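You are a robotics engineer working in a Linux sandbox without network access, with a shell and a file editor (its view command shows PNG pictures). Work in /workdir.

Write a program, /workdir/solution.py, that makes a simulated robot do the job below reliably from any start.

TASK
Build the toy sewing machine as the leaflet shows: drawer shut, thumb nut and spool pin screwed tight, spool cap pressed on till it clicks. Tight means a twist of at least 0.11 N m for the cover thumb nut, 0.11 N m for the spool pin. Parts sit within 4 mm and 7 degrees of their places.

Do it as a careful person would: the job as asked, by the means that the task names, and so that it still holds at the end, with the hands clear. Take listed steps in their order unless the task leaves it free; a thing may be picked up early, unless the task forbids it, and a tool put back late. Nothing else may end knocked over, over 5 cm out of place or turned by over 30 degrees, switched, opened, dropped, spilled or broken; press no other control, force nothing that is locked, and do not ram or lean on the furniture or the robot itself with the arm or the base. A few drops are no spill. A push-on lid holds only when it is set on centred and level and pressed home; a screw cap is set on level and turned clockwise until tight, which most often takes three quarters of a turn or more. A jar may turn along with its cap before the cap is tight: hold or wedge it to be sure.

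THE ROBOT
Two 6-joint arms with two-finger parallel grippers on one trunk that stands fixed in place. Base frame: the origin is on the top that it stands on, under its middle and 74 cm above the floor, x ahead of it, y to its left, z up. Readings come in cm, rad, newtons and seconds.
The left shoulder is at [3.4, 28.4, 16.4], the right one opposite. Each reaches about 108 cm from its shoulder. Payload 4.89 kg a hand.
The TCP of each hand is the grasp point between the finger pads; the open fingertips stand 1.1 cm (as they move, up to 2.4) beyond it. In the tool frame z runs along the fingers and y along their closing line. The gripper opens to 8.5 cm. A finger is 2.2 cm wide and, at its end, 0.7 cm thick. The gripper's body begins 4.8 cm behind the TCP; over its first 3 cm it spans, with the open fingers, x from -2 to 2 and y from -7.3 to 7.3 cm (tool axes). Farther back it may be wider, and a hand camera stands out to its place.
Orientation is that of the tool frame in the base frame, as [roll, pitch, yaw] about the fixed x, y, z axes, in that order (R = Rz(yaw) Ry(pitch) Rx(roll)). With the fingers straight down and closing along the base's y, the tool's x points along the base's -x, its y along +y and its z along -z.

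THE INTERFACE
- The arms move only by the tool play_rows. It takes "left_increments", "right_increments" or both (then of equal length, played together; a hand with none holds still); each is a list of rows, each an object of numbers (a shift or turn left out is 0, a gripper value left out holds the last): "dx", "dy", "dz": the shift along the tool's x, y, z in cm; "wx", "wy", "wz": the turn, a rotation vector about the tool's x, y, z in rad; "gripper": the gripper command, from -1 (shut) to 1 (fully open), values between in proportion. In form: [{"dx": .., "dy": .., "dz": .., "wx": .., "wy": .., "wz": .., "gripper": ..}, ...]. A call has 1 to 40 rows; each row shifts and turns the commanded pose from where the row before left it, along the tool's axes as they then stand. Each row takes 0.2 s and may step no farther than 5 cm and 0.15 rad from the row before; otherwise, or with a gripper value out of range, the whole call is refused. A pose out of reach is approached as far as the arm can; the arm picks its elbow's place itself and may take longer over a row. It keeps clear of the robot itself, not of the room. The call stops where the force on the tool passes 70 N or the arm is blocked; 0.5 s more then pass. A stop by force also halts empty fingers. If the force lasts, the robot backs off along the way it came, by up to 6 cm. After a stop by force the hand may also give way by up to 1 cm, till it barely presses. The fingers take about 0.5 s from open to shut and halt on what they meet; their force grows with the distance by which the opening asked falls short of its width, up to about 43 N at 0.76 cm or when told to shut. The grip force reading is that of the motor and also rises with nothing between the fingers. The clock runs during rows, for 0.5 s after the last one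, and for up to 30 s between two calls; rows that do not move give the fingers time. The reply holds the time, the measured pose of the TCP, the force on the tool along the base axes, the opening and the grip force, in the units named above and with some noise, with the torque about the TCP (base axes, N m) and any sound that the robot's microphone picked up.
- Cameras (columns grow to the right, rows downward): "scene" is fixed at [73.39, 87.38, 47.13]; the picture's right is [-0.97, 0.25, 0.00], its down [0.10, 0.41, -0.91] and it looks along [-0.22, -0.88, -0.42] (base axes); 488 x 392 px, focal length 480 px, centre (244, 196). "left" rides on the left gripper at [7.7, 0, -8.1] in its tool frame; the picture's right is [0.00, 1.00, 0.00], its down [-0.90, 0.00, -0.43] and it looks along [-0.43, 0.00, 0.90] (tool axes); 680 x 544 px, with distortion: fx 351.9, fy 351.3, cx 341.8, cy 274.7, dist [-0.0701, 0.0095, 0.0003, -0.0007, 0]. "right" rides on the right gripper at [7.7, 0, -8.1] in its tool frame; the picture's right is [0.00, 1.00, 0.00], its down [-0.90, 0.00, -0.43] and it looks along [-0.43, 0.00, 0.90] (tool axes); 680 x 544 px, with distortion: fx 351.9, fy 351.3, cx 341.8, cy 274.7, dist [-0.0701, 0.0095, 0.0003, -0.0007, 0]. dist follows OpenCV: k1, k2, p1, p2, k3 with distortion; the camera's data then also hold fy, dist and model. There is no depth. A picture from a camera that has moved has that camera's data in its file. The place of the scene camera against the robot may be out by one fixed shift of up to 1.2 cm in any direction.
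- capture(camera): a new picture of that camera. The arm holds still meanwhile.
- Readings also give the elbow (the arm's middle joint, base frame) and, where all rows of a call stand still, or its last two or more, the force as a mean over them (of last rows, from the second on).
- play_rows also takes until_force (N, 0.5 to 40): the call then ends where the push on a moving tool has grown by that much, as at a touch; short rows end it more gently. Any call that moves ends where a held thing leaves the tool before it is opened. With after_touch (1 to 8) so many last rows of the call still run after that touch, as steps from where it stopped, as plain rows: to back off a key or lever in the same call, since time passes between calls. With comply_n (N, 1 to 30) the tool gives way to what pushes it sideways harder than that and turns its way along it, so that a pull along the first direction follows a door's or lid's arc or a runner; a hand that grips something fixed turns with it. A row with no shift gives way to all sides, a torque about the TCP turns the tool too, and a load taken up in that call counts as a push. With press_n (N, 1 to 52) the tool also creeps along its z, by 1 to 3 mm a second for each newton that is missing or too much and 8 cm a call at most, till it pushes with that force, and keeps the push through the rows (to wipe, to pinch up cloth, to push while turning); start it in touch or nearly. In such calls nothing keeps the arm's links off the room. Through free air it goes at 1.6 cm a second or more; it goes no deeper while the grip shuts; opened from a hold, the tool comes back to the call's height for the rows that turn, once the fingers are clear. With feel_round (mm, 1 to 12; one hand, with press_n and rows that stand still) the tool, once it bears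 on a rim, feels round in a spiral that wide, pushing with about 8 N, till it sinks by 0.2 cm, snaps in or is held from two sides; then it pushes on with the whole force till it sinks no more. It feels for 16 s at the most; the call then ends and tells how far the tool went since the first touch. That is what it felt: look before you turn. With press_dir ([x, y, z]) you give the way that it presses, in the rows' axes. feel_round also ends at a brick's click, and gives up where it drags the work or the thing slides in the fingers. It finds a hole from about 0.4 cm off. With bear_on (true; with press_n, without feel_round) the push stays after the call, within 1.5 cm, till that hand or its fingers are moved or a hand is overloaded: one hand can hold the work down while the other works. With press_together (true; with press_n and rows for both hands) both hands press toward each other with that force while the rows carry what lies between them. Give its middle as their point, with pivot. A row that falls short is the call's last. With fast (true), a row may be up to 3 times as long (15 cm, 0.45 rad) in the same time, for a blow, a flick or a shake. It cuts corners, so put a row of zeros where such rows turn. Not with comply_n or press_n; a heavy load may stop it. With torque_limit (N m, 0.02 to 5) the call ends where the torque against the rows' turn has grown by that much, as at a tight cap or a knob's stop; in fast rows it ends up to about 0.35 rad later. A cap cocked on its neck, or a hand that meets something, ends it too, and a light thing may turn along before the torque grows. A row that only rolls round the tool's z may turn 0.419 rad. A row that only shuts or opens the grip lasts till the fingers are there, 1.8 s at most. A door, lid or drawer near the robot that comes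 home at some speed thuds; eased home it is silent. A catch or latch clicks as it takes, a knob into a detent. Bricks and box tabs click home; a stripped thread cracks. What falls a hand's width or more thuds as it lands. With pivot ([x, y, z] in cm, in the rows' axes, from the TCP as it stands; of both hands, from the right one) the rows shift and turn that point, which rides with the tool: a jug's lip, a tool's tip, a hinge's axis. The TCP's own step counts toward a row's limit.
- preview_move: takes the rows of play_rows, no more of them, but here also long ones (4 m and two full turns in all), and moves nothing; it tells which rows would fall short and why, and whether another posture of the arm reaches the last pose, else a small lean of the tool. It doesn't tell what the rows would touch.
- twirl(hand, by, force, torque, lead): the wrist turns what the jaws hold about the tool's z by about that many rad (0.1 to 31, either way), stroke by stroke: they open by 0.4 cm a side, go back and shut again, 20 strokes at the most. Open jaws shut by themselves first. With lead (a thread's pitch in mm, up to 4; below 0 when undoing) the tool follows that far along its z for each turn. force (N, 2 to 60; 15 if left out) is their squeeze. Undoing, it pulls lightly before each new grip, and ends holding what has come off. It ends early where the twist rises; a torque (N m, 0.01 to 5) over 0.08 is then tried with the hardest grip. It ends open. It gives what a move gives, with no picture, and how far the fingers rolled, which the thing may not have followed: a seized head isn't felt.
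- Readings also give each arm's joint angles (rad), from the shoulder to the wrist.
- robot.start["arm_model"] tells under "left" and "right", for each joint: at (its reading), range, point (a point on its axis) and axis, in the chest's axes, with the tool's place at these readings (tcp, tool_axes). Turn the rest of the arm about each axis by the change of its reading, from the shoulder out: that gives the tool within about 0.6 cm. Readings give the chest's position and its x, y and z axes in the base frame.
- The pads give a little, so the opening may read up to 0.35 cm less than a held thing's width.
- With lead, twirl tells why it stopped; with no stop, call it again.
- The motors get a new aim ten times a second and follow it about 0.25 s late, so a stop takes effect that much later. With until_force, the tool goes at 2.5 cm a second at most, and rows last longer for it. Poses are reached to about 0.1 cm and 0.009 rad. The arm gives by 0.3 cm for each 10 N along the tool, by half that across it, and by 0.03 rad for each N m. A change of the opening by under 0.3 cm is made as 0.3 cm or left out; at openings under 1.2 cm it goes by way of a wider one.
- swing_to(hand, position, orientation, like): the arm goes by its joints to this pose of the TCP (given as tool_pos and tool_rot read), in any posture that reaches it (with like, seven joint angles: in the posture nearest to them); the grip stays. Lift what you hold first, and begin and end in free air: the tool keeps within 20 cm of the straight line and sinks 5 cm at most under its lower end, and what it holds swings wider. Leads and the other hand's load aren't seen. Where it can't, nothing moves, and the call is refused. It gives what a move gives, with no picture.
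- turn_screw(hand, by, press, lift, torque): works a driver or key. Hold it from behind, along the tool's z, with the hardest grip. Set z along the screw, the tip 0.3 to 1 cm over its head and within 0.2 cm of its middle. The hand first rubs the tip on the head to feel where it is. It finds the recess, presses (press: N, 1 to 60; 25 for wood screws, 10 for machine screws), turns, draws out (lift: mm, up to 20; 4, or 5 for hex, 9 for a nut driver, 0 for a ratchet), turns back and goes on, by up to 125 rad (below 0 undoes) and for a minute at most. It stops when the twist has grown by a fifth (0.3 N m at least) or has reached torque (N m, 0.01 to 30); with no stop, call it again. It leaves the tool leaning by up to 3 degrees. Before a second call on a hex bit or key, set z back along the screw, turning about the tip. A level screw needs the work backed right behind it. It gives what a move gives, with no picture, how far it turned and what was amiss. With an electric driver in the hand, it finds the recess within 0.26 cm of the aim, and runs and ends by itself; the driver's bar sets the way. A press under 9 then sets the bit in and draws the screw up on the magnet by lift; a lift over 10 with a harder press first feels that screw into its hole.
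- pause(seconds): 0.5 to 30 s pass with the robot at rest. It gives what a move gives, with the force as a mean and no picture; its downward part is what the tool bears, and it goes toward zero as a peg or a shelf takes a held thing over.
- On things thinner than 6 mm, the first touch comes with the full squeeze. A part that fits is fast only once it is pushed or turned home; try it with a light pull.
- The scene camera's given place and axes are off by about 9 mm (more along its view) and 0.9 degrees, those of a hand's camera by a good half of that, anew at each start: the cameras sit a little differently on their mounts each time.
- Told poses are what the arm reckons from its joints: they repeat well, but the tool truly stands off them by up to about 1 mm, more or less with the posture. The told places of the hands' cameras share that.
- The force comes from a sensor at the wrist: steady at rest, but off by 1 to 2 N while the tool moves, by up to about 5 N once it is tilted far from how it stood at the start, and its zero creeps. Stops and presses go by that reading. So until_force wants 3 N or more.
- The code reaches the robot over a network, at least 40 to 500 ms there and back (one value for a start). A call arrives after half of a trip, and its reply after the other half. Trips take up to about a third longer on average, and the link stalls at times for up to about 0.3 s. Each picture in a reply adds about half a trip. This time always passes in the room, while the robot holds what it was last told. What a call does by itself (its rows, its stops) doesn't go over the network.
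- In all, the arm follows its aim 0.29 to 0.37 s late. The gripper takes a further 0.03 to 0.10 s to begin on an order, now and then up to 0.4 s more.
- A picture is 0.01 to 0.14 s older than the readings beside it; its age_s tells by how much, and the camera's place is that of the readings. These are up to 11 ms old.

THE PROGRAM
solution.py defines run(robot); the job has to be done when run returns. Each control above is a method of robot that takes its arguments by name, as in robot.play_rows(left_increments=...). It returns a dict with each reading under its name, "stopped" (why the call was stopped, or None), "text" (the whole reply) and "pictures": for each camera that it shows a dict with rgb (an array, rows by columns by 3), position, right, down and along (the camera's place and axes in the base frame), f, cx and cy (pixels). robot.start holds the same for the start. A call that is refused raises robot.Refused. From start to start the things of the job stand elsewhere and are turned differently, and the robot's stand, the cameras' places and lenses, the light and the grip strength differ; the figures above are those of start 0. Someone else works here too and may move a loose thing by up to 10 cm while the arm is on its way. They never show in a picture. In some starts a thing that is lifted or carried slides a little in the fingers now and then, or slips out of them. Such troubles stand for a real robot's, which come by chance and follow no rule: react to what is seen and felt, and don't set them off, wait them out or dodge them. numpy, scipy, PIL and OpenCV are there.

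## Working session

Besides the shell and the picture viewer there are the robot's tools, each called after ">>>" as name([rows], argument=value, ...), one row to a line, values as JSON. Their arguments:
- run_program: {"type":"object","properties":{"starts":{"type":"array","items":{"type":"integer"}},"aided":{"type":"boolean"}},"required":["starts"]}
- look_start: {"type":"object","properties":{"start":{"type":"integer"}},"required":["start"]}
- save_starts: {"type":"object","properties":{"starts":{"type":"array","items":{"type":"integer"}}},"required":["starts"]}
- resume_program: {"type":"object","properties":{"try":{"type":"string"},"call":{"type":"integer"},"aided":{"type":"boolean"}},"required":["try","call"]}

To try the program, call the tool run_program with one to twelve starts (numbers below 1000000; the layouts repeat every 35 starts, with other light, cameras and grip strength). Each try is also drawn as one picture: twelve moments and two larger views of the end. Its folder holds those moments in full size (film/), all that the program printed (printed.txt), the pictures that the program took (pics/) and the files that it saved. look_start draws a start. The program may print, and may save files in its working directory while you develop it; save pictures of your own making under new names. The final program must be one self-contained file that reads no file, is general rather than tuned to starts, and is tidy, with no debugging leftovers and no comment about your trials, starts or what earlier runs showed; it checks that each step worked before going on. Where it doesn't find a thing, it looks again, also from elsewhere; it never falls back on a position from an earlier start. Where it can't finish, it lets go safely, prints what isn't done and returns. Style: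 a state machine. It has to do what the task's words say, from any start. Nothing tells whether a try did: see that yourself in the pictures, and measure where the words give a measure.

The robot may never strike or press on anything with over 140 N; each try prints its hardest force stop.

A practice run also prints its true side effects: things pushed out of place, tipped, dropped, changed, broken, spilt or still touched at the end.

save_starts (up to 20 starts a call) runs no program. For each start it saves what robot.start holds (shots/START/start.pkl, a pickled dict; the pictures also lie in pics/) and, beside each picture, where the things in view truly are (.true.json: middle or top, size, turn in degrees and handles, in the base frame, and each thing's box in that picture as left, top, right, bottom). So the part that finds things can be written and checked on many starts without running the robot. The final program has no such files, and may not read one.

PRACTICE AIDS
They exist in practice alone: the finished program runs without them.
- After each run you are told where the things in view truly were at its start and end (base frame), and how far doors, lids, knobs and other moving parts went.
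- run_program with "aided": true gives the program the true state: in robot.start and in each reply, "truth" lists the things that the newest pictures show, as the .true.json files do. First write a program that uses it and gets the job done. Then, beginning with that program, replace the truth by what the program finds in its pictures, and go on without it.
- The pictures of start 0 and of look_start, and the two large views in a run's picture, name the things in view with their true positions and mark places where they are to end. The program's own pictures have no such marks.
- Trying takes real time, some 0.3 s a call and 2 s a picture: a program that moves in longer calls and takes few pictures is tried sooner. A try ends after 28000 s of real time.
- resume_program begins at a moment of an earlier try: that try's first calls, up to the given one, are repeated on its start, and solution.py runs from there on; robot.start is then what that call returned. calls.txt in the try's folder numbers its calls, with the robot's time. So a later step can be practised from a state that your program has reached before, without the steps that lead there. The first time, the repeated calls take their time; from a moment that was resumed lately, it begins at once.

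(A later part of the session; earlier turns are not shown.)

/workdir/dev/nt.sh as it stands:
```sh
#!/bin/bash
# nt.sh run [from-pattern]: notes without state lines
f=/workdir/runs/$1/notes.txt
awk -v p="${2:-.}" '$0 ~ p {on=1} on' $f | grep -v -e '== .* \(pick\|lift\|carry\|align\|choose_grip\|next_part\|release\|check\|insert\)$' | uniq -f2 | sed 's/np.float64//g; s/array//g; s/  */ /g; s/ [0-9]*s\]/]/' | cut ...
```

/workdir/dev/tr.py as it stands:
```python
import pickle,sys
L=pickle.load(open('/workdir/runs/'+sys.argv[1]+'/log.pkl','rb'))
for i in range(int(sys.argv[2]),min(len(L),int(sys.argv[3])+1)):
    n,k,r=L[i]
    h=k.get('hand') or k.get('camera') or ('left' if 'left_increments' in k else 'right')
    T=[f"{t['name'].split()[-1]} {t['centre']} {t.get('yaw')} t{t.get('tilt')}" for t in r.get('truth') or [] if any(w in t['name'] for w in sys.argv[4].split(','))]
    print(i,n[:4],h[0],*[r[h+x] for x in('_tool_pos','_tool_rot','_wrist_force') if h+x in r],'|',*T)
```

```bash
cd /workdir; dev/nt.sh 015_start23 'drawer steady' 330 | grep -v -e 'before pick' -e gripped -e '] held' -e located | sed 's/the force on the tool changed.*as the tool got/TOUCH/; s/ sd .*//; s/.press_dir.: \[[^]]*\]//'
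```

```text
[99] == drawer steady
[103] steadied [[-5.314 -1.127 5.992]] [-1.88 3.33 16.42]
[104] advance 6.550 [6.586 0.043 0.003] [0.24 0.41 0.17]
[105] advance 6.150 [6.146 0.039 0.003] [0.41 0.46 0.02]
[106] advance 5.250 [5.226 0.055 0.003] [0.49 0.41 0.2 ]
[107] advance 3.000 [2.996 0.057 0.003] [0.1 0.36 0.11]
[110] == drawer push
[114] pushed 2.996 3.190 [ 3.67 -0.07 0.13]
[119] machine 0.372 [-0.049 -0.044 -0.003]
[119] check [0.192 0.402 0.322] -0.158 0.164 0.035
[119] == plate locate
[125] plan right True 1.458 0.681 4.800 6.800 [-0.002 0.966 0.258 0.013 0.258 -0.966] [-0.004 -0.966 0.259 -0.001 -0.259 -0.966]
[139] machine 0.550 [-0.066 -0.033 -0.002]
[139] aligned: in tool [ 0.07 0.013 0.096 0.008 -0.001 0.003]
[140] advance 1.500 [1.549 0.052 0.005] [ 0.76 -0.17 0.59]
[141] advance 1.100 [1.129 0.03 0.005] [ 0.84 -0.24 0.42]
[142] advance 0.200 [0.219 0.024 0.005] [ 0.88 -0.02 0.56]
[143] advance 0 [0.042 0.01 0.005] [ 0.83 -0.32 2.54]
[149] machine 0.551 [0.005 0.057 0.001]
[149] check [0.657 0.658 0.659] 0.054 0.010 0.004
[149] == pincushion locate
[155] plan right True 1.496 0.950 3.250 5.250 [-0.495 -0.868 -0.029 0.014 0.025 -1. ] [-0.92 -0.391 0. -0. -0. -1. ]
[169] machine 0.546 [ 0.007 -0.034 0.001]
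[169] aligned: in tool [ 0.03 -0.019 0.015 0.022 0.021 0. ]
[170] advance 1.700 [1.681 0.047 0.004] [0.33 0.25 0.44]
[171] advance 1.300 [1.311 0.052 0.003] [0.34 0.47 0.42]
[172] advance 0.400 [0.391 0.067 0.003] [-0.24 0.04 0.28]
[173] advance 0 [0.051 0.052 0.003] [-0.58 0.23 2.46]
[179] machine 0.588 [0.04 0.02 0. ]
[179] check [0.447 0.458 0.456] 0.090 0.043 0.001
[179] == thimble locate
[185] plan right True 1.771 0.858 1.880 3.880 [-0.96 0.125 -0.25 0.25 -0.017 -0.968] [ 0.267 -0.928 -0.259 -0.072 0.249 -0.966]
[199] machine 0.535 [-0.018 -0.019 0. ]
[199] aligned: in tool [-0.089 0.018 0.048 0.006 0.005 -0.001]
[200] advance 2.200 [2.213 0.045 0.007] [-0.24 0.88 -0.17]
[201] advance 1.800 [1.807 0.06 0.002] [-0.43 0.77 -0.38]
[202] advance 0.900 [0.877 0.083 0.002] [-0.77 0.56 -0.12]
[203] advance 0 [0.127 0.074 0.002] [-1.79 0.51 3.53]
[209] machine 0.504 [ 0.025 0.02 -0.002]
[209] check [0.482 0.52 0.534] 0.077 0.017 0.001
[209] == pillar locate
[215] plan left True 0.898 0.402 5.000 7.000 [-0.801 0.539 0.259 -0.214 0.146 -0.966] [-0.966 0.004 0.259 -0.259 0.001 -0.966]
[227] look: no clear way for the right hand
[230] machine 0.576 [-0.046 -0.047 0.001]
[230] aligned: in tool [ 0.033 -0.032 0.056 0.002 0.007 -0.002]
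[231] advance 12.900 [12.833 0.067 0.005] [-1.01 0.05 -1.22]
[232] advance 12.500 [12.521 0.023 0.005] [-0.52 -0.23 -0.95]
[233] advance 11.600 [11.571 0.049 0.005] [-0.31 -0.14 -1.72]
[234] advance 1.100 [1.001 0.048 0.005] [-0.81 -0.05 -0.63]
[235] advance 0 [0.041 0.024 0.004] [-1.15 -0.34 2.77]
[240] machine 0.619 [0.001 0.02 0. ]
[240] check [0.505 0.524 0.521] 0.014 0.009 0.004
[240] == knob locate
[246] plan left True 3.544 1.591 2.800 4.800 [-0.997 -0. 0.076 -0.076 -0. -0.997] [-1. 0.002 0.002 -0.002 0. -1. ]
[260] machine 0.589 [-0.009 0.007 0. ]
[260] aligned: in tool [-0.044 -0.057 0.04 0. -0.022 -0.013]
[260] == knob steady
[264] steadied [[-4.487 -6.396 4.38 ]] [-4.55 -0.51 13.75]
[265] advance 2.200 [2.178 0.014 0.002] [-0.09 -0.18 0.06]
[266] advance 1.800 [1.818 0.024 0.002] [ 0.18 0.02 -0.05]
[267] advance 0.900 [0.912 0.01 0.001] [ 0.48 0.74 -0.91]
[268] advance 0 [0.012 0.021 0.001] [ 0.54 -0.81 -0.68]
[274] machine 0.608 [0.01 0.015 0.002]
[274] check [0.405 0.447 0.445] -0.007 0.052 0.002
[274] == arm locate
[280] plan right True 0.762 0.407 4.200 6.200 [ 0.001 -1. 0.001 -0.009 -0.001 -1. ] [-0.002 -1. 0. -0. -0. -1. ]
[295] machine 0.520 [-0.014 0.01 -0.001]
[295] aligned: in tool [-0.057 0.026 -0.042 0.005 0.004 0. ]
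[296] advance 5.900 [5.868 0.044 0.005] [-0.79 0.31 -1.09]
[297] advance 5.500 [5.498 0.05 0.005] [-0.84 0.14 -0.9 ]
[298] advance 4.600 [4.596 0.032 0.005] [-0.79 0.6 -1.07]
[299] advance 1.100 [1.096 0.017 0.005] [-0.49 0.42 -0.81]
[300] advance 0 [0.006 0.038 0.004] [-0.36 0.67 -0.53]
[305] machine 0.517 [ 0.052 0.012 -0.001]
[305] check [0.312 0.497 0.497] -0.104 0.015 0.033
[305] == shaft locate
[311] plan right True 1.463 0.893 5.600 7.600 [-0.002 -1. 0. -0. -0. -1. ] [-0.002 -0.999 -0.033 0. 0.033 -0.999]
[320] look: no clear way for the left hand
[321] machine 0.592 [-0.008 -0.008 -0. ]
[321] aligned: in tool [-0.046 0.028 0.061 0. 0.014 0.004]
[322] advance 2.200 [2.147 0.046 0.005] [-0.74 0.44 -0.38]
[323] advance 1.800 [1.787 0.031 0.004] [-0.69 0.34 -0.7 ]
[324] advance 0.900 [0.877 0.054 0.005] [-0.76 1.51 -0.5 ]
[325] advance 0 [0.02 0.054 0.003] [-1.34 0.55 -0.64]
[330] machine 0.554 [ 0.033 0.025 -0. ]
[330] check [0.645 0.658 0.659] -0.079 0.033 0.003
[330] == cover locate
[331] look: no clear way for the left hand
[338] plan right True 1.263 0.748 4.200 6.200 [ 0. -1. 0.002 -0.015 -0.002 -1. ] [-0.002 -1. -0.029 0.019 0.029 -0.999]
[352] machine 0.667 [-0.065 -0.046 -0. ]
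[352] aligned: in tool [-0.019 0.009 -0.012 0.017 -0.002 0.001]
[353] advance 3.300 [3.353 0.073 0.005] [-0.79 0.29 -0.22]
[354] advance 2.900 [2.903 0.045 0.005] [-0.71 0. -0.24]
[355] >> play_rows {'until_force': 6} stopped in row 11 (right hand): TOUCH F [-0.9, 0.6, 1.1] gap 4.220
[355] advance 2.000 [2.403 0.038 0.004] [-0.9 0.6 1.1]
[356] >> play_rows {'press_n': 8, , 'feel_round': 3} the right tool went since the first touch: [-0.39, 0.32, -2.46] / stopped in row 3 (right hand): it sank and bears again, or is held from two sides; the commanded pose is now the measured one F [-0.3, 
[356] felt [-0.042 0.509 0.018] [-0.58 0.11 5.74]
[362] machine 0.468 [-0.113 0.373 0.048]
[362] check [0.233 0.589 0.591] -0.043 0.177 0.057
[362] == nut locate
[366] look: no clear way for the right hand
[366] look: no clear way for the left hand
[366] look: no clear way for the right hand
[368] plan left True 1.777 1.041 2.440 4.440 [-0.943 0.333 0.005 -0.004 0.003 -1. ] [-0.998 -0.054 -0.02 0.018 0.035 -0.999]
[381] look: no clear way for the right hand
[384] machine 0.531 [-0.015 -0.05 0.003]
[384] aligned: in tool [-0.02 0.005 -0.004 -0.003 -0.009 0. ]
[385] advance 1.900 [1.941 0.06 0.006] [ 0.34 -0.04 -0.47]
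[386] advance 1.500 [1.531 0.069 0.006] [ 1.11 0.24 -0.54]
[387] advance 0.600 [0.651 0.027 0.001] [0.24 0.47 0.28]
[388] >> play_rows {'until_force': 6} stopped in row 5 (left hand): TOUCH F [0.3, -0.2, 0.9] gap 2.480
[388] advance 0 [0.631 0.017 0.001] [ 0.3 -0.2 0.9]
[389] >> play_rows {'press_n': 8, , 'feel_round': 3} the left tool went since the first touch: [-0.54, -0.03, -0.06] F [1.5, 2.9, 7.1] gap 2.480
[389] felt [0.562 0.503 0.003] [ 0.85 -0.81 6.94]
[389] == nut screw
[391] >> twirl {'hand': 'left', 'by': 25, 'force': 25, 'torque': 0.16, 'lead': 2} fingers rolled: 19.024 / strokes: 7 F [-0.6, -0.4, -0.7] gap 3.770
[391] twirled [0.609 0.445 0.023] [-0.35 -0.3 -0.72]
[392] >> twirl {'hand': 'left', 'by': 25, 'force': 25, 'torque': 0.16, 'lead': 2} fingers rolled: 15.708 / strokes: 6 F [-0.4, -0.6, -0.8] gap 3.770
[392] twirled [0.36 0.362 0.015] [-0.39 -0.55 -0.67]
[393] >> twirl {'hand': 'left', 'by': 25, 'force': 25, 'torque': 0.16, 'lead': 2} fingers rolled: 2.182 / strokes: 3 / stopped: the twist at the wrist rose to the torque asked for F [0.2, 0.1, -0.4] gap 3.810
[393] twirled [0.302 0.454 0.007] [ 0.76 0.04 -0.5 ]
[398] machine 0.444 [-0.496 -0.016 0.003]
[398] check [0.46 0.618 0.594] -0.072 0.129 0.016
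[398] == pin locate
[404] plan left False 3.389 1.347 2.460 4.460 [-0.669 -0.246 0.702 -0.659 -0.242 -0.712] [ 0.354 0.612 -0.707 -0.354 -0.612 -0.707]
[416] aligned: in tool [ 0.016 -0.025 -0.051 0.001 0.011 -0.001]
[416] == pin set_down
[420] == pin locate
[427] plan left True 1.137 0.648 2.460 4.460 [-0.955 0.298 -0.001 0.001 -0. -1. ] [-0.315 0.949 -0. -0. -0. -1. ]
[441] machine 0.523 [ 0.067 -0.039 0.002]
[441] aligned: in tool [-0.03 0.004 -0.046 0.002 -0.004 0. ]
[442] advance 1.900 [1.893 0.026 0.003] [-0.98 -0.53 -0.24]
[443] advance 1.500 [1.503 0.047 0.003] [-0.7 -0.87 -0.69]
[444] >> play_rows {'until_force': 6} stopped in row 9 (left hand): TOUCH F [-1.0, -1.1, -0.4] gap 2.480
[444] advance 0.600 [1.043 0.024 0.003] [-1. -1.1 -0.4]
[445] >> play_rows {'press_n': 8, , 'feel_round': 3} the left tool went since the first touch: [0.12, 0.07, 0.04] / stopped in row 3 (left hand): it sank and bears again, or is held from two sides; the commanded pose is now the measured one F [2.6, 1
[445] felt [0.704 0.143 0.01 ] [-1.23 -0.44 7.08]
[445] == pin screw
[447] >> twirl {'hand': 'left', 'by': 25, 'force': 25, 'torque': 0.16, 'lead': 2} fingers rolled: 17.628 / strokes: 7 F [-0.8, -1.6, 0.9] gap 3.590
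[447] twirled [0.403 0.323 0.009] [-0.72 -1.25 0.68]
[448] >> twirl {'hand': 'left', 'by': 25, 'force': 25, 'torque': 0.16, 'lead': 2} fingers rolled: 15.708 / strokes: 6 F [-0.5, -1.5, -0.4] gap 3.740
[448] twirled [0.133 0.334 0.01 ] [-0.52 -1.72 -0.26]
[449] >> twirl {'hand': 'left', 'by': 25, 'force': 25, 'torque': 0.16, 'lead': 2} fingers rolled: 4.8 / strokes: 4 / stopped: the twist at the wrist rose to the torque asked for F [-1.0, -1.0, -0.6] gap 3.660
[449] twirled [-0.004 0.141 0.026] [-0.93 -0.88 -0.66]
[454] machine 0.597 [0.086 0.138 0.02 ]
[454] check [0.453 0.399 0.398] 0.026 0.041 0.003
[454] == needle bar locate
[460] plan left True 1.631 1.041 1.400 3.400 [-0.711 0.703 -0.001 0.002 0.001 -1. ] [-0.56 0.828 0.03 -0.01 0.029 -1. ]
[471] look: no clear way for the right hand
[474] machine 0.631 [0.049 0.031 0.001]
[474] aligned: in tool [-0.017 -0. -0.101 0.002 -0.006 0. ]
[475] advance 9.100 [9.167 0.033 0.005] [-1.09 -0.83 0.19]
[476] advance 8.700 [8.687 0.039 0.006] [-0.61 -0.34 0.43]
[477] advance 7.800 [7.807 0.032 0.003] [-0.63 -0.64 0.15]
[478] advance 1.100 [1.017 0.103 0.004] [-0.95 -1.07 -0.13]
[479] advance 0 [0.077 0.122 0.004] [-0.99 -1.19 2.55]
[485] machine 0.620 [-0.084 0.037 0.002]
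[485] check [0.424 0.448 0.45 ] -0.036 0.020 0.001
[485] == presser bar locate
[491] plan left True 1.625 1.041 1.400 3.400 [-0.998 -0.059 -0.001 0.001 -0.001 -1. ] [-0.653 0.757 0.003 -0.004 0. -1. ]
[502] look: no clear way for the right hand
[505] machine 0.615 [ 0.032 -0.02 0.002]
[505] aligned: in tool [ 0.029 -0.005 -0.09 0.001 -0.002 -0. ]
[506] advance 10.500 [10.401 0.043 0.004] [-0.25 -1.1 -0.33]
[507] advance 10.100 [10.041 0.042 0.004] [-0.74 -1.24 -0.28]
[508] advance 9.200 [9.091 0.039 0.004] [-0.69 -1.19 -0.11]
[509] advance 1.100 [1.002 0.055 0.003] [-0.63 -1.77 -0.27]
[510] advance 0 [0.062 0.095 0.006] [-0.97 -0.79 3.67]
[516] machine 0.566 [-0.088 0.018 0.005]
[516] check [0.438 0.486 0.48 ] -0.043 0.048 0.003
[516] == spool locate
[522] plan left True 4.080 0.601 3.000 5.000 [-0.966 -0.021 0.257 -0.257 -0.006 -0.966] [ 0.147 0.212 -0.966 -0.561 -0.786 -0.258]
[536] machine 0.612 [ 0.104 0.035 -0.001]
[536] aligned: in tool [-0.006 -0.015 -0.071 0.003 -0.019 -0.012]
[537] advance 6.000 [6.01 0.029 0.003] [-0.93 -2.44 -0.9 ]
[538] advance 5.600 [5.63 0.029 0.003] [-1.22 -2.44 -0.94]
[539] advance 4.700 [4.68 0.044 0.003] [-1.72 -3.33 -0.11]
[540] >> play_rows {'until_force': 6} stopped in row 3 (left hand): TOUCH F [-1.0, -2.9, 0.6] gap 3.070
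[540] advance 1.100 [4.473 0.044 0.004] [-1. -2.9 0.6]
[541] >> play_rows {'press_n': 8, , 'feel_round': 3} the left tool went since the first touch: [-0.04, 0.01, -4.47] / stopped in row 3 (left hand): it sank and bears again, or is held from two sides; the commanded pose is now the measured one F [-0.8, -3
[541] felt [0.029 0.031 0.021] [-0.96 -2.93 2.36]
[546] machine 0.554 [-0.061 -0.071 0.01 ]
[546] check [0.458 0.444 0.474] 0.001 0.072 0.002
[546] == cap locate
[553] plan right True 1.951 1.108 1.800 3.800 [-0.537 -0.844 -0.005 0.003 0.004 -1. ] [-0.531 -0.847 0.003 -0.002 -0.003 -1. ]
[568] machine 0.605 [ 0.013 0.002 -0.006]
[568] aligned: in tool [-0.055 -0.011 0.038 -0.001 0.006 0. ]
[569] advance 1.500 [1.462 0.052 0.004] [-1.31 -0.31 0.58]
[570] advance 1.100 [1.202 0.036 0.004] [-1.38 -0.52 0.65]
[571] advance 0.200 [0.263 0.013 0.009] [2.13 2.52 2.2 ]
[572] advance 0 [0.192 0.025 0.003] [2.33 2.04 4.21]
[572] == cap press
[573] >> play_rows {'press_n': 30, } heard: snap F [-2.5, -2.2, 30.4] gap 1.780
[573] pressed [-0.177 0.074 0.006] [-1.7 -1.78 26.56]
[578] machine 0.659 [-0.014 0.035 0.007]
[578] check [0.64 0.647 0.638] 0.170 0.063 0.001
[578] == finish
```

View /workdir/runs/015_start23/film.png

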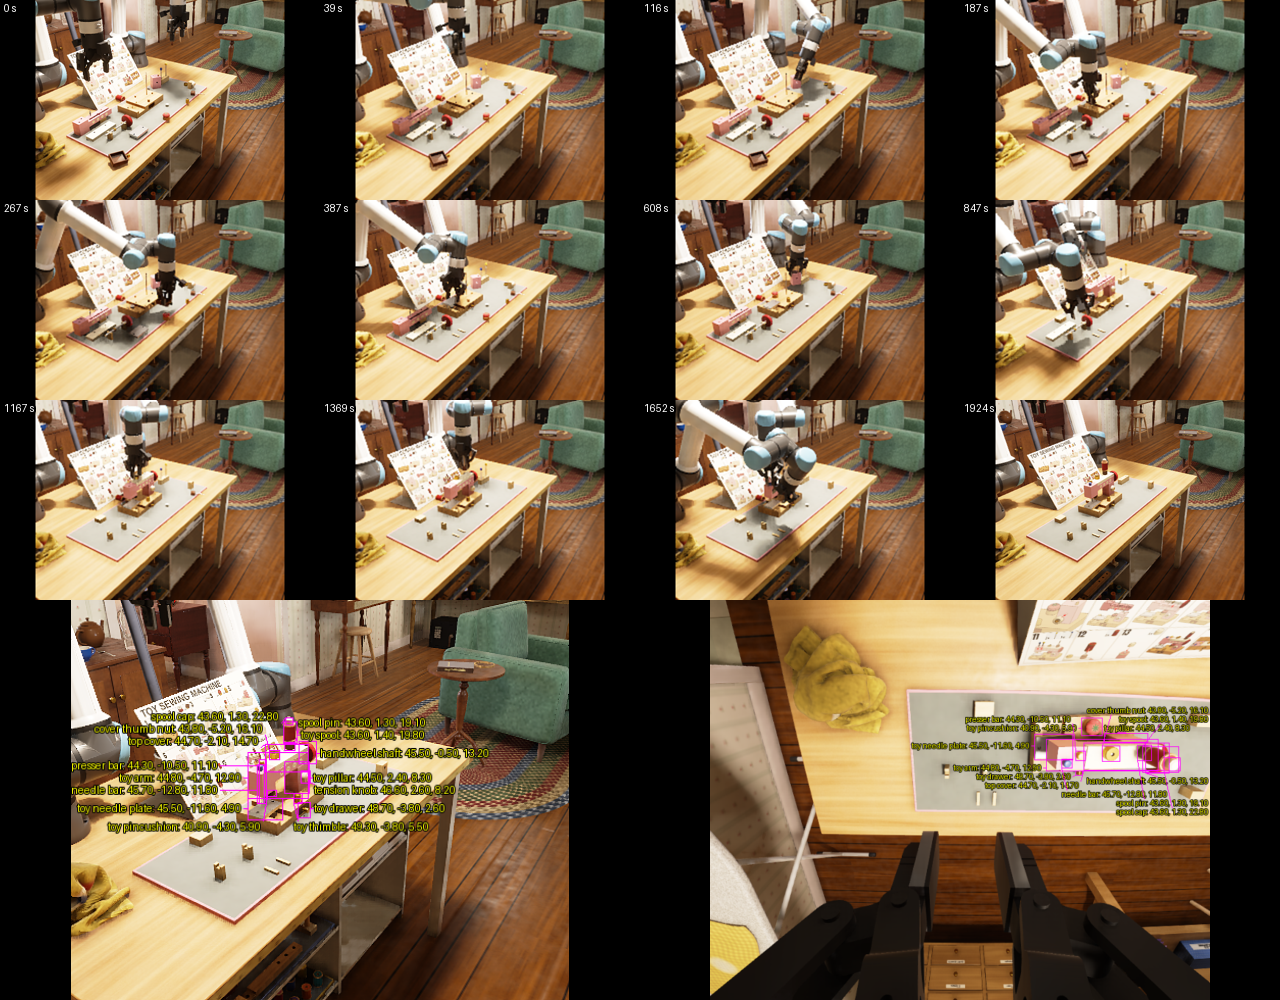

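```bash
cd /workdir; cat > dev/nt.sh <<'E'
#!/bin/bash
# nt.sh run [from-pattern] [to-pattern]: notes without state lines
f=/workdir/runs/$1/notes.txt
awk -v p="${2:-.}" -v q="${3:-NEVER}" '$0 ~ p {on=1} on && $0 ~ q {exit} on' $f | grep -v -e '== .* \(pick\|lift\|carry\|align\|choose_grip\|next_part\|release\|check\|insert\)$' | uniq -f2 | sed 's/np.float64//g; s/array//g; s/  */ /g; s/ [0-9]*s\]/]/; s/the force on the tool changed.*as the tool got/TOUCH/; s/ sd .*//; s/.press_dir.: \[[^]]*\], //; s/; the commanded pose is now the measured one//; s/stopped in row \([0-9]*\) (.* hand):/r\1/; s/play_rows //; s/the [a-z]* tool went since the first touch/went/' | sed -E 's/([0-9]\.[0-9][0-9])[0-9]/\1/g; s/\b0\././g' | cut -c1-300
E
dev/nt.sh 015_start2 'shaft locate' | head -90 | grep -v -e 'before pick' -e 'look:'
```

```text
[308] == shaft locate
[314] located .55 ((.03), (.00096675318535118)) [ 52.00 -14.25 4.11] tilt 90.05
[314] plan left True 1.57 .86 5.60 7.60 [ . 1. -.00 -. -.00 -1. ] [ .03 .99 .01 .00 .01 -1. ]
[321] gripped 5.57 [-.22 -.02 .98] 30.70 [-.01 -.05 -.07 -.00 .00 .00]
[323] >> {} r5 the held thing left the tool F [-.7, .2, .5] gap .00
[323] TROUBLE the left hand fell short: r5 the held thing left the tool
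[323] == shaft recover
[325] == shaft locate
[332] located .02 ((.45), (.0381325560619621)) [ 51.60 -14.11 17.92] tilt 88.17
[332] == shaft search
[340] == shaft locate
[346] located .54 ((.01), (.00059099220534218)) [ 52.04 -13.39 4.13] tilt 89.91
[346] plan right True 1.45 .89 5.60 7.60 [-.00 -1. -.00 . .00 -1. ] [-.03 -.99 -.01 .00 .01 -1. ]
[352] gripped 5.57 [ .51 -.83 -.13] 30.80 [ .00 .03 -.04 -.00 .00 . ]
[360] machine .53 [.02 .00 .00]
[360] held [.27 .42 .37] [([ .28, -1.83 , 9.30]), ([-.40, 19.97, 12.27]), ([21.04, -6.36, 22.13])]
[360] aligned: in tool [-.01 -.02 .14 -. -.04 -.00]
[361] advance 2.20 [2.27 .05 .00] [ 1.04 -.76 -.5 ]
[362] advance 1.80 [1.84 .03 .00] [ 1.02 -.75 -.42]
[363] advance .90 [.90 .02 .00] [ .89 -1.05 -.48]
[364] advance 0 [.03 .02 .00] [ 1.43 -.65 -.09]
[369] machine .60 [-.00 -.02 . ]
[369] check [.60 .61 .60] .06 .02 .00
[369] == cover locate
[375] located .66 ((.09), (.03577207844392095)) [ 45.52 -22.99 1.00] tilt .17
[375] plan left True 1.21 .74 4.20 6.20 [ .00 1. -.00 .00 -.00 -1. ] [ .03 .99 .02 -.00 .02 -1. ]
[382] gripped 4.21 [-.66 -.12 .33] 31.30 [-.00 .01 .03 -.00 -.00 .00]
[390] machine .62 [.02 .02 . ]
[390] held [.59 .59 .59] [([ .37, 6.87, 11.32]), ([ -3.54, -16.91, 5.42]), ([23.14, -7.03 , 7.87])]
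[390] aligned: in tool [ .08 -.00 .02 .00 .00 .00]
[391] advance 3.30 [3.32 .10 .00] [-.48 -.02 -.43]
[392] advance 2.90 [2.88 .00 .00] [-.38 -.06 -.45]
[393] >> {'until_force': 6} r9 TOUCH F [-.3, -.2, .2] gap 4.21
[393] advance 2.00 [2.41 .04 .00] [-.3 -.2 .2]
[394] >> {'press_n': 8, 'feel_round': 3} went: [.1, .51, -.46] / r3 it sank and bears again, or is held from two sides F [-4.3, 2.0, -.4] gap 4.21
[394] felt [1.90 .54 .03] [-.29 .16 7.34]
[395] >> {'until_force': 6} r3 TOUCH F [-4.0, 1.1, .9] gap 4.21
[395] advance 1.10 [1.89 .05 .02] [-4. 1.1 .9]
[396] >> {'press_n': 8, 'feel_round': 3} went: [-.02, -.02, -.03] / r3 it sank and bears again, or is held from two sides F [3.1, .0, -.4] gap 4.21
[396] felt [1.86 .01 .02] [-2.96 1.38 7.22]
[397] >> {'until_force': 6} r4 TOUCH F [-.1, .3, .6] gap 4.21
[397] advance 0 [1.86 .03 .02] [-.1 .3 .6]
[398] >> {'press_n': 8, 'feel_round': 3} went: [.0, -.01, -.01] / r3 it sank and bears again, or is held from two sides F [-.3, .9, .6] gap 4.21
[398] felt [1.84 .03 .00] [-.87 .27 7.23]
[403] machine .55 [.16 .31 .02]
[403] check [.15 .62 .26] 1.91 .14 .14
[403] TROUBLE it is not in its seat
[403] == cover recover
[405] == cover locate
[413] located .47 ((.08), (.01597965514915045)) [45.5 8.39 15.80] tilt 7.27
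[413] plan right True 1.12 .63 4.20 6.20 [-.03 -.99 .12 -.04 -.11 -.99] [-.01 -.99 -.03 -.00 .03 -1. ]
[420] gripped 4.21 [ 1.38 -.66 .76] 31.00 [ .02 .05 .01 -.00 -.00 -.00]
[428] machine .16 [ 1.17 -.01 .15]
[428] held [.49 .49 .49] [([ .27, -8.82, 10.39]), ([-.37, 17.41, 12.79]), ([ 1.58, 17.37, 11.14])]
[428] aligned: in tool [-.01 .01 -.04 .00 -.00 -. ]
[429] advance 3.30 [2.98 .02 .00] [ 1.23 -.72 .29]
[430] advance 2.90 [2.84 .09 .00] [ 1.14 -.67 .26]
[431] >> {'until_force': 6} r9 TOUCH F [1.4, -1.0, .7] gap 4.21
[431] advance 2.00 [2.45 .03 .00] [ 1.4 -1. .7]
[432] >> {'press_n': 8, 'feel_round': 3} went: [.27, .07, -.04] F [.1, 2.1, 7.9] gap 4.21
[432] felt [2.38 .27 .01] [ .98 -1.45 7.75]
[433] >> {'until_force': 6} r3 TOUCH F [.6, -.1, 3.0] gap 4.21
[433] advance 1.10 [2.39 .29 .00] [ .6 -.1 3. ]
[434] >> {'press_n': 8, 'feel_round': 3} went: [.25, .04, -.03] F [.1, 2.7, 7.7] gap 4.21
[434] felt [2.33 .56 .01] [ 1. -1.25 7.85]
[435] >> {'until_force': 6} r5 TOUCH F [.7, .0, 2.2] gap 4.21
[435] advance 0 [2.38 .61 .00] [.7 . 2.2]
[436] >> {'press_n': 8, 'feel_round': 3} went: [.3, .08, -.01] F [-.1, 1.8, 6.9] gap 4.21
[436] felt [2.35 .95 .00] [ 1. -1.16 7.91]
[442] machine .18 [ 1.24 -.08 .16]
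[442] check [.09 .12 .08] 2.01 .50 .06
[442] TROUBLE it is not in its seat
[442] == cover recover
[444] == cover locate
[450] located .03 ((.74), (.0427508084698926)) [45.78 8.49 15.28] tilt 7.16
[450] == cover search
[458] == cover locate
[464] located .65 ((.02), (.02259350063025795)) [60.06 5.11 2.44] tilt 179.89
[464] plan left False 3.02 .85 4.20 6.20 [ .54 .67 .49 .31 .38 -.86] [ .25 .43 -.86 -.43 -.75 -.5 ]
[471] gripped 4.21 [ 1.43 -1.07 2.25] 31.00 [ .05 .05 -.03 -.00 .00 -.00]
[477] held [.53 .56 .56] [([ 6.84, 11.59, -1.05]), ([ -3.31 , -15.25, 10.99])]
```

```bash
cd /workdir; python3 dev/tr.py 015_start2 416 424 cover\$,top,arm,plate | sed 's/, / /g'; python3 - <<'E'
import pickle
L=pickle.load(open('runs/015_start23/log.pkl','rb'))
keys=set()
last={}
for i,(n,k,r) in enumerate(L):
    for t in r.get('truth') or []:
        keys|=set(t)
        if i>295 and t['name'] in('toy arm','toy needle plate','toy pillar'):
            v=(t['centre'],t['yaw'],t['tilt'])
            if last.get(t['name'],[0,0,0])[1:]!=v[1:]: print(i,t['name'][4:],*v,end=' | ')
            last[t['name']]=v
print(keys)
print(L[393][2]['text'][-400:]); print({k:v for k,v in L[573][2].items() if not k.startswith(('left','right','truth','text','chest'))})
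E
```

```text
416 play r [45.78 8.88 21.44] [3.106 -0.12 -1.609] [1.1 -0.4 0.4] | plate [45.6 -1.1 4.9] -90.0 t0 arm [45.5 5.8 12.8] 88.0 t2 cover [45.5 8.4 16.6] 88.0 t7
417 capt r | plate [45.6 -1.1 4.9] -90.0 t0 arm [45.5 5.8 12.8] 88.0 t2 cover [45.5 8.4 16.6] 88.0 t7
418 play r [45.69 8.56 18.98] [3.106 -0.122 -1.609] [0.9 -1.0 0.6] | plate [45.6 -1.1 4.9] -90.0 t0 arm [45.5 5.8 12.8] 88.0 t2 cover [45.5 8.4 16.6] 88.0 t7
419 play r [45.65 8.53 18.38] [3.106 -0.122 -1.609] [1.3 -0.8 0.5] | plate [45.6 -1.1 4.9] -90.0 t0 arm [45.5 5.8 12.8] 88.0 t2 cover [45.5 8.4 16.6] 88.0 t7
420 play r [45.63 8.54 18.39] [3.105 -0.12 -1.608] [1.7 -0.4 0.7] | plate [45.6 -1.1 4.9] -90.0 t0 arm [45.4 5.8 12.8] 88.0 t2 cover [45.6 8.4 16.6] 88.0 t7
421 play r [45.63 8.56 20.94] [3.103 -0.117 -1.607] [1.0 -0.6 -10.2] | plate [45.8 -0.8 7.1] -87.0 t3 arm [45.6 6.0 15.2] 92.0 t4 cover [45.6 8.5 19.1] 88.0 t7
422 play r [45.69 8.06 20.67] [3.133 0.021 -1.583] [1.2 -0.4 -0.1] | plate [47.7 0.5 4.9] -81.0 t0 arm [46.3 7.3 12.8] 96.0 t2 cover [45.7 8.2 18.8] 89.0 t1
423 capt r | plate [47.7 0.5 4.9] -81.0 t0 arm [46.3 7.3 12.8] 96.0 t2 cover [45.7 8.2 18.8] 89.0 t1
424 play l [50.53 22.78 21.57] [-2.66 -0.354 -2.873] [-1.3 1.0 -0.7] | plate [47.7 0.5 4.9] -81.0 t0 arm [46.3 7.3 12.8] 96.0 t2 cover [45.7 8.2 18.8] 89.0 t1
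296 needle plate [45.3, -12.0, 4.9] -90.0 0 | 296 pillar [45.3, 2.0, 8.3] 90.0 0 | 296 arm [45.4, -5.2, 18.8] 90.0 0 | 301 arm [45.3, -5.1, 12.8] 90.0 2 | 356 needle plate [45.5, -11.7, 4.9] -87.0 0 | 356 pillar [44.9, 2.3, 8.3] 92.0 0 | 375 arm [44.9, -4.8, 12.8] 91.0 2 | 389 pillar [44.5, 2.3, 8.3] 93.0 0 | 389 arm [44.5, -4.9, 12.8] 90.0 2 | 393 arm [44.7, -4.9, 12.8] 92.0 2 | 446 needle plate [45.5, -11.7, 4.9] -86.0 0 | 447 pillar [44.6, 2.4, 8.3] 94.0 0 | 449 arm [44.8, -4.7, 12.9] 92.0 0 | {'name', 'own_corners', 'corners', 'size', 'top_z', 'foot_top_z', 'neck', 'lies_open', 'centre', 'tilt', 'yaw'}
 [-0.69, 0.35, 0.46]
right_moment: [-0.05, -0.09, -0.03]
right_finger_gap: 5.07
right_grasp_force: 0.2
right_joint angles: [-0.073, -0.274, 0.0, 1.344, 1.075, 1.567, -0.072]
right_elbow: [-5.4, -40.49, 57.3]
chest position: [0.0, -0.01, 16.4]
chest axes: [[1.0, 0.0, 0.0], [0.0, 1.0, 0.0], [0.0, 0.0, 1.0]]
fingers rolled: 2.182
strokes: 3
stopped: the twist at the wrist rose to the torque asked for
{'stopped': None, 'time': 1902.3, 'heard': 'snap', 'pictures': {}}
```

```bash
cd /workdir; cat dev/src/50_find.py; grep -n -A3 "^def \|^class \|    def " dev/src/45_colour.py | grep -v '^--' | grep -e def -e class -e '"""'
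```

```text
# ------------------------------------------------------------ finding things

def yellowness(views, points):
    """How yellow points look on average; wood is yellow, the mat and paper are not."""
    total, count = np.zeros((2, len(points)))
    for view in views:
        seen = view.sees(points)
        _, green, blue = np.log(sample(view.rgb, view.project(points[seen])[0]) + 12.0).T
        total[seen] += np.clip(green - blue, -0.05, 0.3)
        count[seen] += 1
    return (total + 0.02) / (count + 0.1)


def find_oblong(image, corner, step, size, yaws, rim=3.0):
    """The level pose of the oblong that stands out most from its rim in a plan of the table."""
    half = int((np.hypot(*size) / 2 + 1.5 * rim) / step)
    cells = grid(*[np.arange(-half, half + 1) * step] * 2, [0])
    best = -np.inf, None
    for yaw in yaws:
        out = (np.abs(cells @ rot(EZ * yaw))[:, :2] - np.array(size) / 2).max(1).reshape(2 * half + 1, -1)
        kernel = np.clip(-out / step, -1, 1) * (out < rim) * (out > -2 * rim)
        kernel = np.where(kernel > 0, kernel / kernel[kernel > 0].sum(), kernel / -kernel[kernel < 0].sum())
        score = cv2.filter2D(image, -1, kernel, borderType=cv2.BORDER_REPLICATE)
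        if score.max() > best[0]:
            cell = np.unravel_index(score.argmax(), score.shape)
            best = score.max(), pose(corner + step * np.r_[cell, 0], rot(EZ * yaw))
    return best[1]


def find_mat_and_base(views, mounts):
    """Find the mat and the base on it, and set the cameras' mounts right by them."""
    xs, ys = spread(15, 85, 0.5), spread(-65, 65, 0.5)
    plan = [yellowness(views, grid(xs, ys, [z])).reshape(len(xs), -1) for z in (1, 3.2)]
    mat = Body(MAT, find_oblong(-plan[0], [xs[0], ys[0], 0], 0.5, (29, 76), spread(-0.6, 0.6, 0.015)))
    on_mat = mat.distance(grid(xs, ys, [1]), 3).reshape(len(xs), -1) < 0.5
    place = find_oblong(np.where(on_mat, plan[1], np.median(plan[1][on_mat])), [xs[0], ys[0], 1], 0.5,
                        (12.5, 22.5), spread(-1.56, 1.56, 0.04))
    base = Body(Shape(Box((-6, 6), (-11, 11), (0, 3.2), 'wood'), step=0.7), place)
    adjust([([mat], LEVEL), ([base], LEVEL)], views, radii=(20, 16, 13, 10, 8, 6), mounts=mounts)
    either = base.pose @ pose(axes=rot([0 * EZ, np.pi * EZ]))
    base = Body(BASE, either[np.argmax(edge_support(BASE, either, views, blur=2)[0])])
    adjust([([mat], LEVEL), ([base], LEVEL)], views, radii=(6, 4, 3, 2, 2), mounts=mounts)
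    return mat, base


def find_leaflet(views, mat):
    """Find the leaflet by its lower edge, which stands on the table behind the mat."""
    xs, ys = spread(-45, -15, 0.5), spread(-50, 50, 0.5)
    plan = yellowness(views, put(mat.pose, grid(xs, ys, [0.5]))).reshape(len(xs), -1)
    plan[-2:] = np.percentile(plan, 80)
    white = np.percentile(plan, 80) - np.pad(plan, ((0, 10), (0, 0)), 'edge')
    guesses = grid(spread(-35, -14.5, 0.5), spread(-25, 25, 0.5), spread(-0.36, 0.36, 0.03))
    probes = np.vstack([grid([-1], spread(-20, 20, 2), [1]), grid([1], spread(-20, 20, 2), [-1]),
                        grid([-1, -2, -3], [-20, 20], [1]), grid([-1, -2, -3], [-23, 23], [-1])])
    x, y, yaw = guesses.T[..., None]
    x, y = (x + probes[:, 0] * np.cos(yaw) - probes[:, 1] * np.sin(yaw),
            y + probes[:, 0] * np.sin(yaw) + probes[:, 1] * np.cos(yaw))
    score = ndimage.map_coordinates(white, [2 * (x - xs[0]), 2 * (y - ys[0])], order=1) @ probes[:, 2]
    best = guesses[np.argsort(-score)[:40:5]]
    poses = mat.pose @ pose(best * [1, 1, 0], rot(best * EZ)) @ LEAFLET_LEAN
    poses, support, _ = refine(LEAFLET, poses, views, radii=(14, 10, 7, 5, 3, 2), give=LEVEL)
    return Body(LEAFLET, poses[np.argmax(support)]), support.max()


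def best_views(views, place, count):
    """A few views that show a place from near and from different sides."""
    showing, chosen = [v for v in views if v.sees(place[None])[0]], []
    sights = np.reshape([v.pose[:3, 3] - place for v in showing], (-1, 3))
    cost = np.log(norm(sights))
    for _ in range(min(count, len(showing))):
        best = np.argmin(cost)
        chosen.append(showing[best])
        cost += 0.4 * np.exp(12 * (unit(sights) @ unit(sights[best]) - 1))
        cost[best] = np.inf
    return chosen


def hovering(shape, poses, others):
    """How far poses stand off the table and the other bodies; below 0 they are sunk into one."""
    points = put(poses, shape.skin[::3])
    gaps = np.min([points[..., 2]] + [body.distance(points, 1) for body in others if body.shape is MAT], 0).min(1)
    for body in others:
        gaps = np.minimum(gaps, np.maximum(body.distance(points, 1).min(1), 0))
    return gaps


def settled(shape, frame, others):
    """A pose set square to the level and down on what is beneath it."""
    up = SQUARE_TURNS[:, 2] @ frame[:3, :3].T
    middle = pose(put(frame, shape.centre[None])[0])
    frame = middle @ pose(axes=swing(up[np.argmax(up[:, 2])], EZ)) @ inv(middle) @ frame
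    return shifted(frame, -EZ * hovering(shape, frame[None], others))


def best_fit(part, poses, views, others, reach=0.5, rounds=2):
    """The best pose at rest that guesses and their lookalikes lead to, and its score from 0 to 1."""
    kept = poses[:0]
    for _ in range(rounds):
        poses = np.vstack([kept, hunt(part.shape, poses, views, others, reach)])
        poses, edges, seen = refine(part.shape, poses, views, others, (4, 3, 2))
        resting = 0.55 + 0.45 * np.exp(-0.5 * (hovering(part.shape, poses, others) / 0.27) ** 2)
        score = edges * resting * paint_support(part.shape, poses, views, others)
        order = np.argsort(-(score - 0.45 * score.max()) * seen)
        best = part.distinct(poses[order], 2)
        poses = np.vstack([best[0] @ part.lookalikes, best[1:]])
        kept = np.array([*best, *[settled(part.shape, frame, others) for frame in poses]])
        if score.max() < 0.1:
            break
    return best[0], score[order[0]]


def find_rings(part, views, mat, lo, hi, count):
    """Upright poses at which the views show circles like a round part's top."""
    step, found = 0.1, []
    xs, ys = (np.arange(a, b, 2 * step) for a, b in zip(lo[:2], hi[:2]))
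    cells = grid(*[np.arange(-20, 21) * step] * 2).reshape(41, 41, 2) @ [1j, 1]
    rims = {r for r, z, _ in part.shape.pieces[0].profile if r > 0 and z > part.shape.hi[2] - 0.01}
    kernel = sum(np.exp(-0.5 * ((abs(cells) - r) / step) ** 2) / r for r in rims) * np.exp(2j * np.angle(cells))
    for floor in (0, MAT.hi[2]):
        plan, total = grid(xs, ys, [floor + part.shape.hi[2]]), 0
        for view in views:
            pixels, inside = view.project(plan)
            pixels = cv2.pyrUp(np.float32(np.where(inside[:, None], pixels, -1e5)).reshape(len(xs), -1, 2))
            image = cv2.remap(view.rgb, pixels, None, cv2.INTER_LINEAR)
            gx, gy = (cv2.Sobel(image, cv2.CV_32F, a, 1 - a, scale=1 / 8) for a in (1, 0))
            xx, xy, yy = dot(gx, gx), dot(gx, gy), dot(gy, gy)
            total += np.array([(xx - yy) / (xx + yy + 40), 2 * xy / (xx + yy + 40), pixels[..., 0] > 0])
        score = sum(cv2.filter2D(t / (total[2] + 1), -1, k) for t, k in zip(total, (kernel.real, kernel.imag)))
        score = score[::2, ::2] * (ground(mat, plan) == floor).reshape(len(xs), -1)
        for i, j in zip(*np.nonzero((score == ndimage.maximum_filter(score, 15)) & (score > 0))):
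            found.append((-score[i, j], xs[i], ys[j], floor))
    return pose(np.reshape(sorted(found), (-1, 4))[:count, 1:])


def overlap(one, another):
    """Whether two bodies take up much of the same room."""
    if norm(one.centre - another.centre) > one.shape.reach + another.shape.reach:
        return False
    return any((a.distance(b.skin[::3], 1) < 0.1).mean() > 0.42 for a, b in ((one, another), (another, one)))


class Search:
    """Looks for parts in a set of views, keeping every sighting until the best ones fit together."""

    SURE, LEAST = 0.3, 0.18

    def __init__(self, views, names, bodies):
        self.views, self.names, self.mat = views, names, bodies['mat']
        self.known = [body for name, body in bodies.items() if name not in names]
        self.sightings, self.tried = [], {name: [] for name in names}

    def best(self, least):
        """For as many parts as may be, a sighting that clashes with no better one."""
        chosen = {}
        for score, name, body in sorted(self.sightings, key=lambda s: -s[0] * s[2].shape.reach ** 0.3):
            if score > least and name not in chosen and not any(overlap(body, b) for b in chosen.values()):
                chosen[name] = body
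        return chosen

    def consider(self, name, poses, rivals=True, **options):
        part = PARTS[name]
        views = best_views(self.views, put(poses[0], part.heart[None])[0], 6)
        if not views:
            return
        fitted, score = best_fit(part, poses, views, self.known, **options)
        body = Body(part.shape, fitted)
        if score < 0.13 or any((b.distance(body.skin[::3], 1) < -0.3).mean() > 0.3 for b in self.known):
            return
        self.sightings.append((score, name, body))
        if rivals:
            self.consider_rivals(body)

    def consider_rivals(self, body):
        """Try the other parts of about that size in a body's place."""
        for name in self.names:
            part = PARTS[name]
            if part.shape is not body.shape and np.abs(part.shape.size - body.shape.size).max() < 1.1:
                turned = pose(body.centre, body.pose[:3, :3] @ SQUARE_TURNS) @ pose(-part.shape.centre)
                self.consider(name, part.distinct(turned, 6), rivals=False)

    def scan(self, lo, hi, counts):
        """Try the blobs between two corners, more of them in each round, for the parts still in doubt."""
        for view in self.views:
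            view.colours = view.colours or Colours(view, self.mat)
        for count in counts:
            sure = self.best(self.SURE)
            wanted = [PARTS[name] for name in self.names if name not in sure]
            if not wanted:
                break
            known = [body for body in self.known if body is not self.mat] + list(sure.values())
            volume = Volume(self.views, known, sorted({part.paint for part in wanted}), lo, hi)
            for part in wanted:
                if part.paint == 'any' and not self.tried[part.name]:
                    for upright in find_rings(part, self.views, self.mat, lo, hi, 3):
                        self.consider(part.name, upright[None], reach=0.3)
                for place in volume.peaks(part.paint, part.girth, volume.seen, count):
                    if part.name in self.best(self.SURE) or any(norm(place - p) < 0.5 for p in self.tried[part.name]):
                        continue
                    self.tried[part.name].append(place)
                    self.consider(part.name, volume.guesses(part, place, self.mat))
        return self.best(self.LEAST)


def find_clutter(views, mat, known):
    """Posts that stand for whatever wide thing, such as a cloth, lies on the table beside the mat."""
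    for view in views:
        view.colours = Colours(view, mat)
    spots = put(mat.pose, grid(spread(-34, 20, 1), spread(-70, 70, 1), [3]))
    total, count = np.zeros((2, len(spots)))
    for view in views:
        seen = view.sees(spots, known)
        plain = np.max([view.colours.like[paint] for paint in ('mat', 'wood', 'pink', 'brown', 'cream')], 0)
        total[seen] += sample(np.float32(plain < 0.3), view.project(spots[seen])[0] / 2)
        count[seen] += 1
    odd = ((total > 0.5 * count + 0.6) & (mat.distance(spots, 9) > 3)).reshape(55, -1)
    wide = ndimage.binary_opening(ndimage.binary_closing(odd), np.ones((7, 7)))
    posts = [peg(x, y, 3, 0, 8, 'yellow') for x, y, _ in spots.reshape(55, -1, 3)[::4, ::4][wide[::4, ::4]]]
    return Body(Shape(*posts, step=3), pose()) if posts else None


3:def likeness(tints, paint):
4-    """How well tints go with a paint, 0 to 1."""
11:def shades(rgb):
12-    """Tint and log brightness."""
17:class Colours:
18-    """What differs from the mat and the table in a view, at half its size."""
20:    def __init__(self, view, mat):
49:    def _usual(self, rgb, weight, span):
50-        """The ground's shade about each pixel, over a span in cm."""
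58:    def covered(self, bodies, grown):
63:    def evidence(self, known):
64-        """How much each pixel counts: not where a known body explains it."""
73:class Volume:
74-    """For each paint, how well the views agree that a spot lies in a thing of that paint."""
78:    def __init__(self, views, known, paints, lo, hi):
97:    def patches(self, mask, width):
98-        """The portions of a mask over the plan that are at least so wide."""
102:    def at(self, paint, points):
106:    def peaks(self, paint, radius, allowed, count):
107-        """The middles of the most distinct blobs of a paint."""
117:    def guesses(self, part, place, mat):
118-        """Unlike poses in which a part fills the blob at a place: lying flat, leaning, or raised."""
119-        dice, shape = np.random.default_rng(0), part.shape
124:        def fill(frames, raised):
147:def ground(mat, points):
148-    """The height of the mat or the table under points."""
153:def paint_support(shape, poses, views, others=()):
154-    """For each pose, how well the pictures' colours go with the shape's paints."""
```

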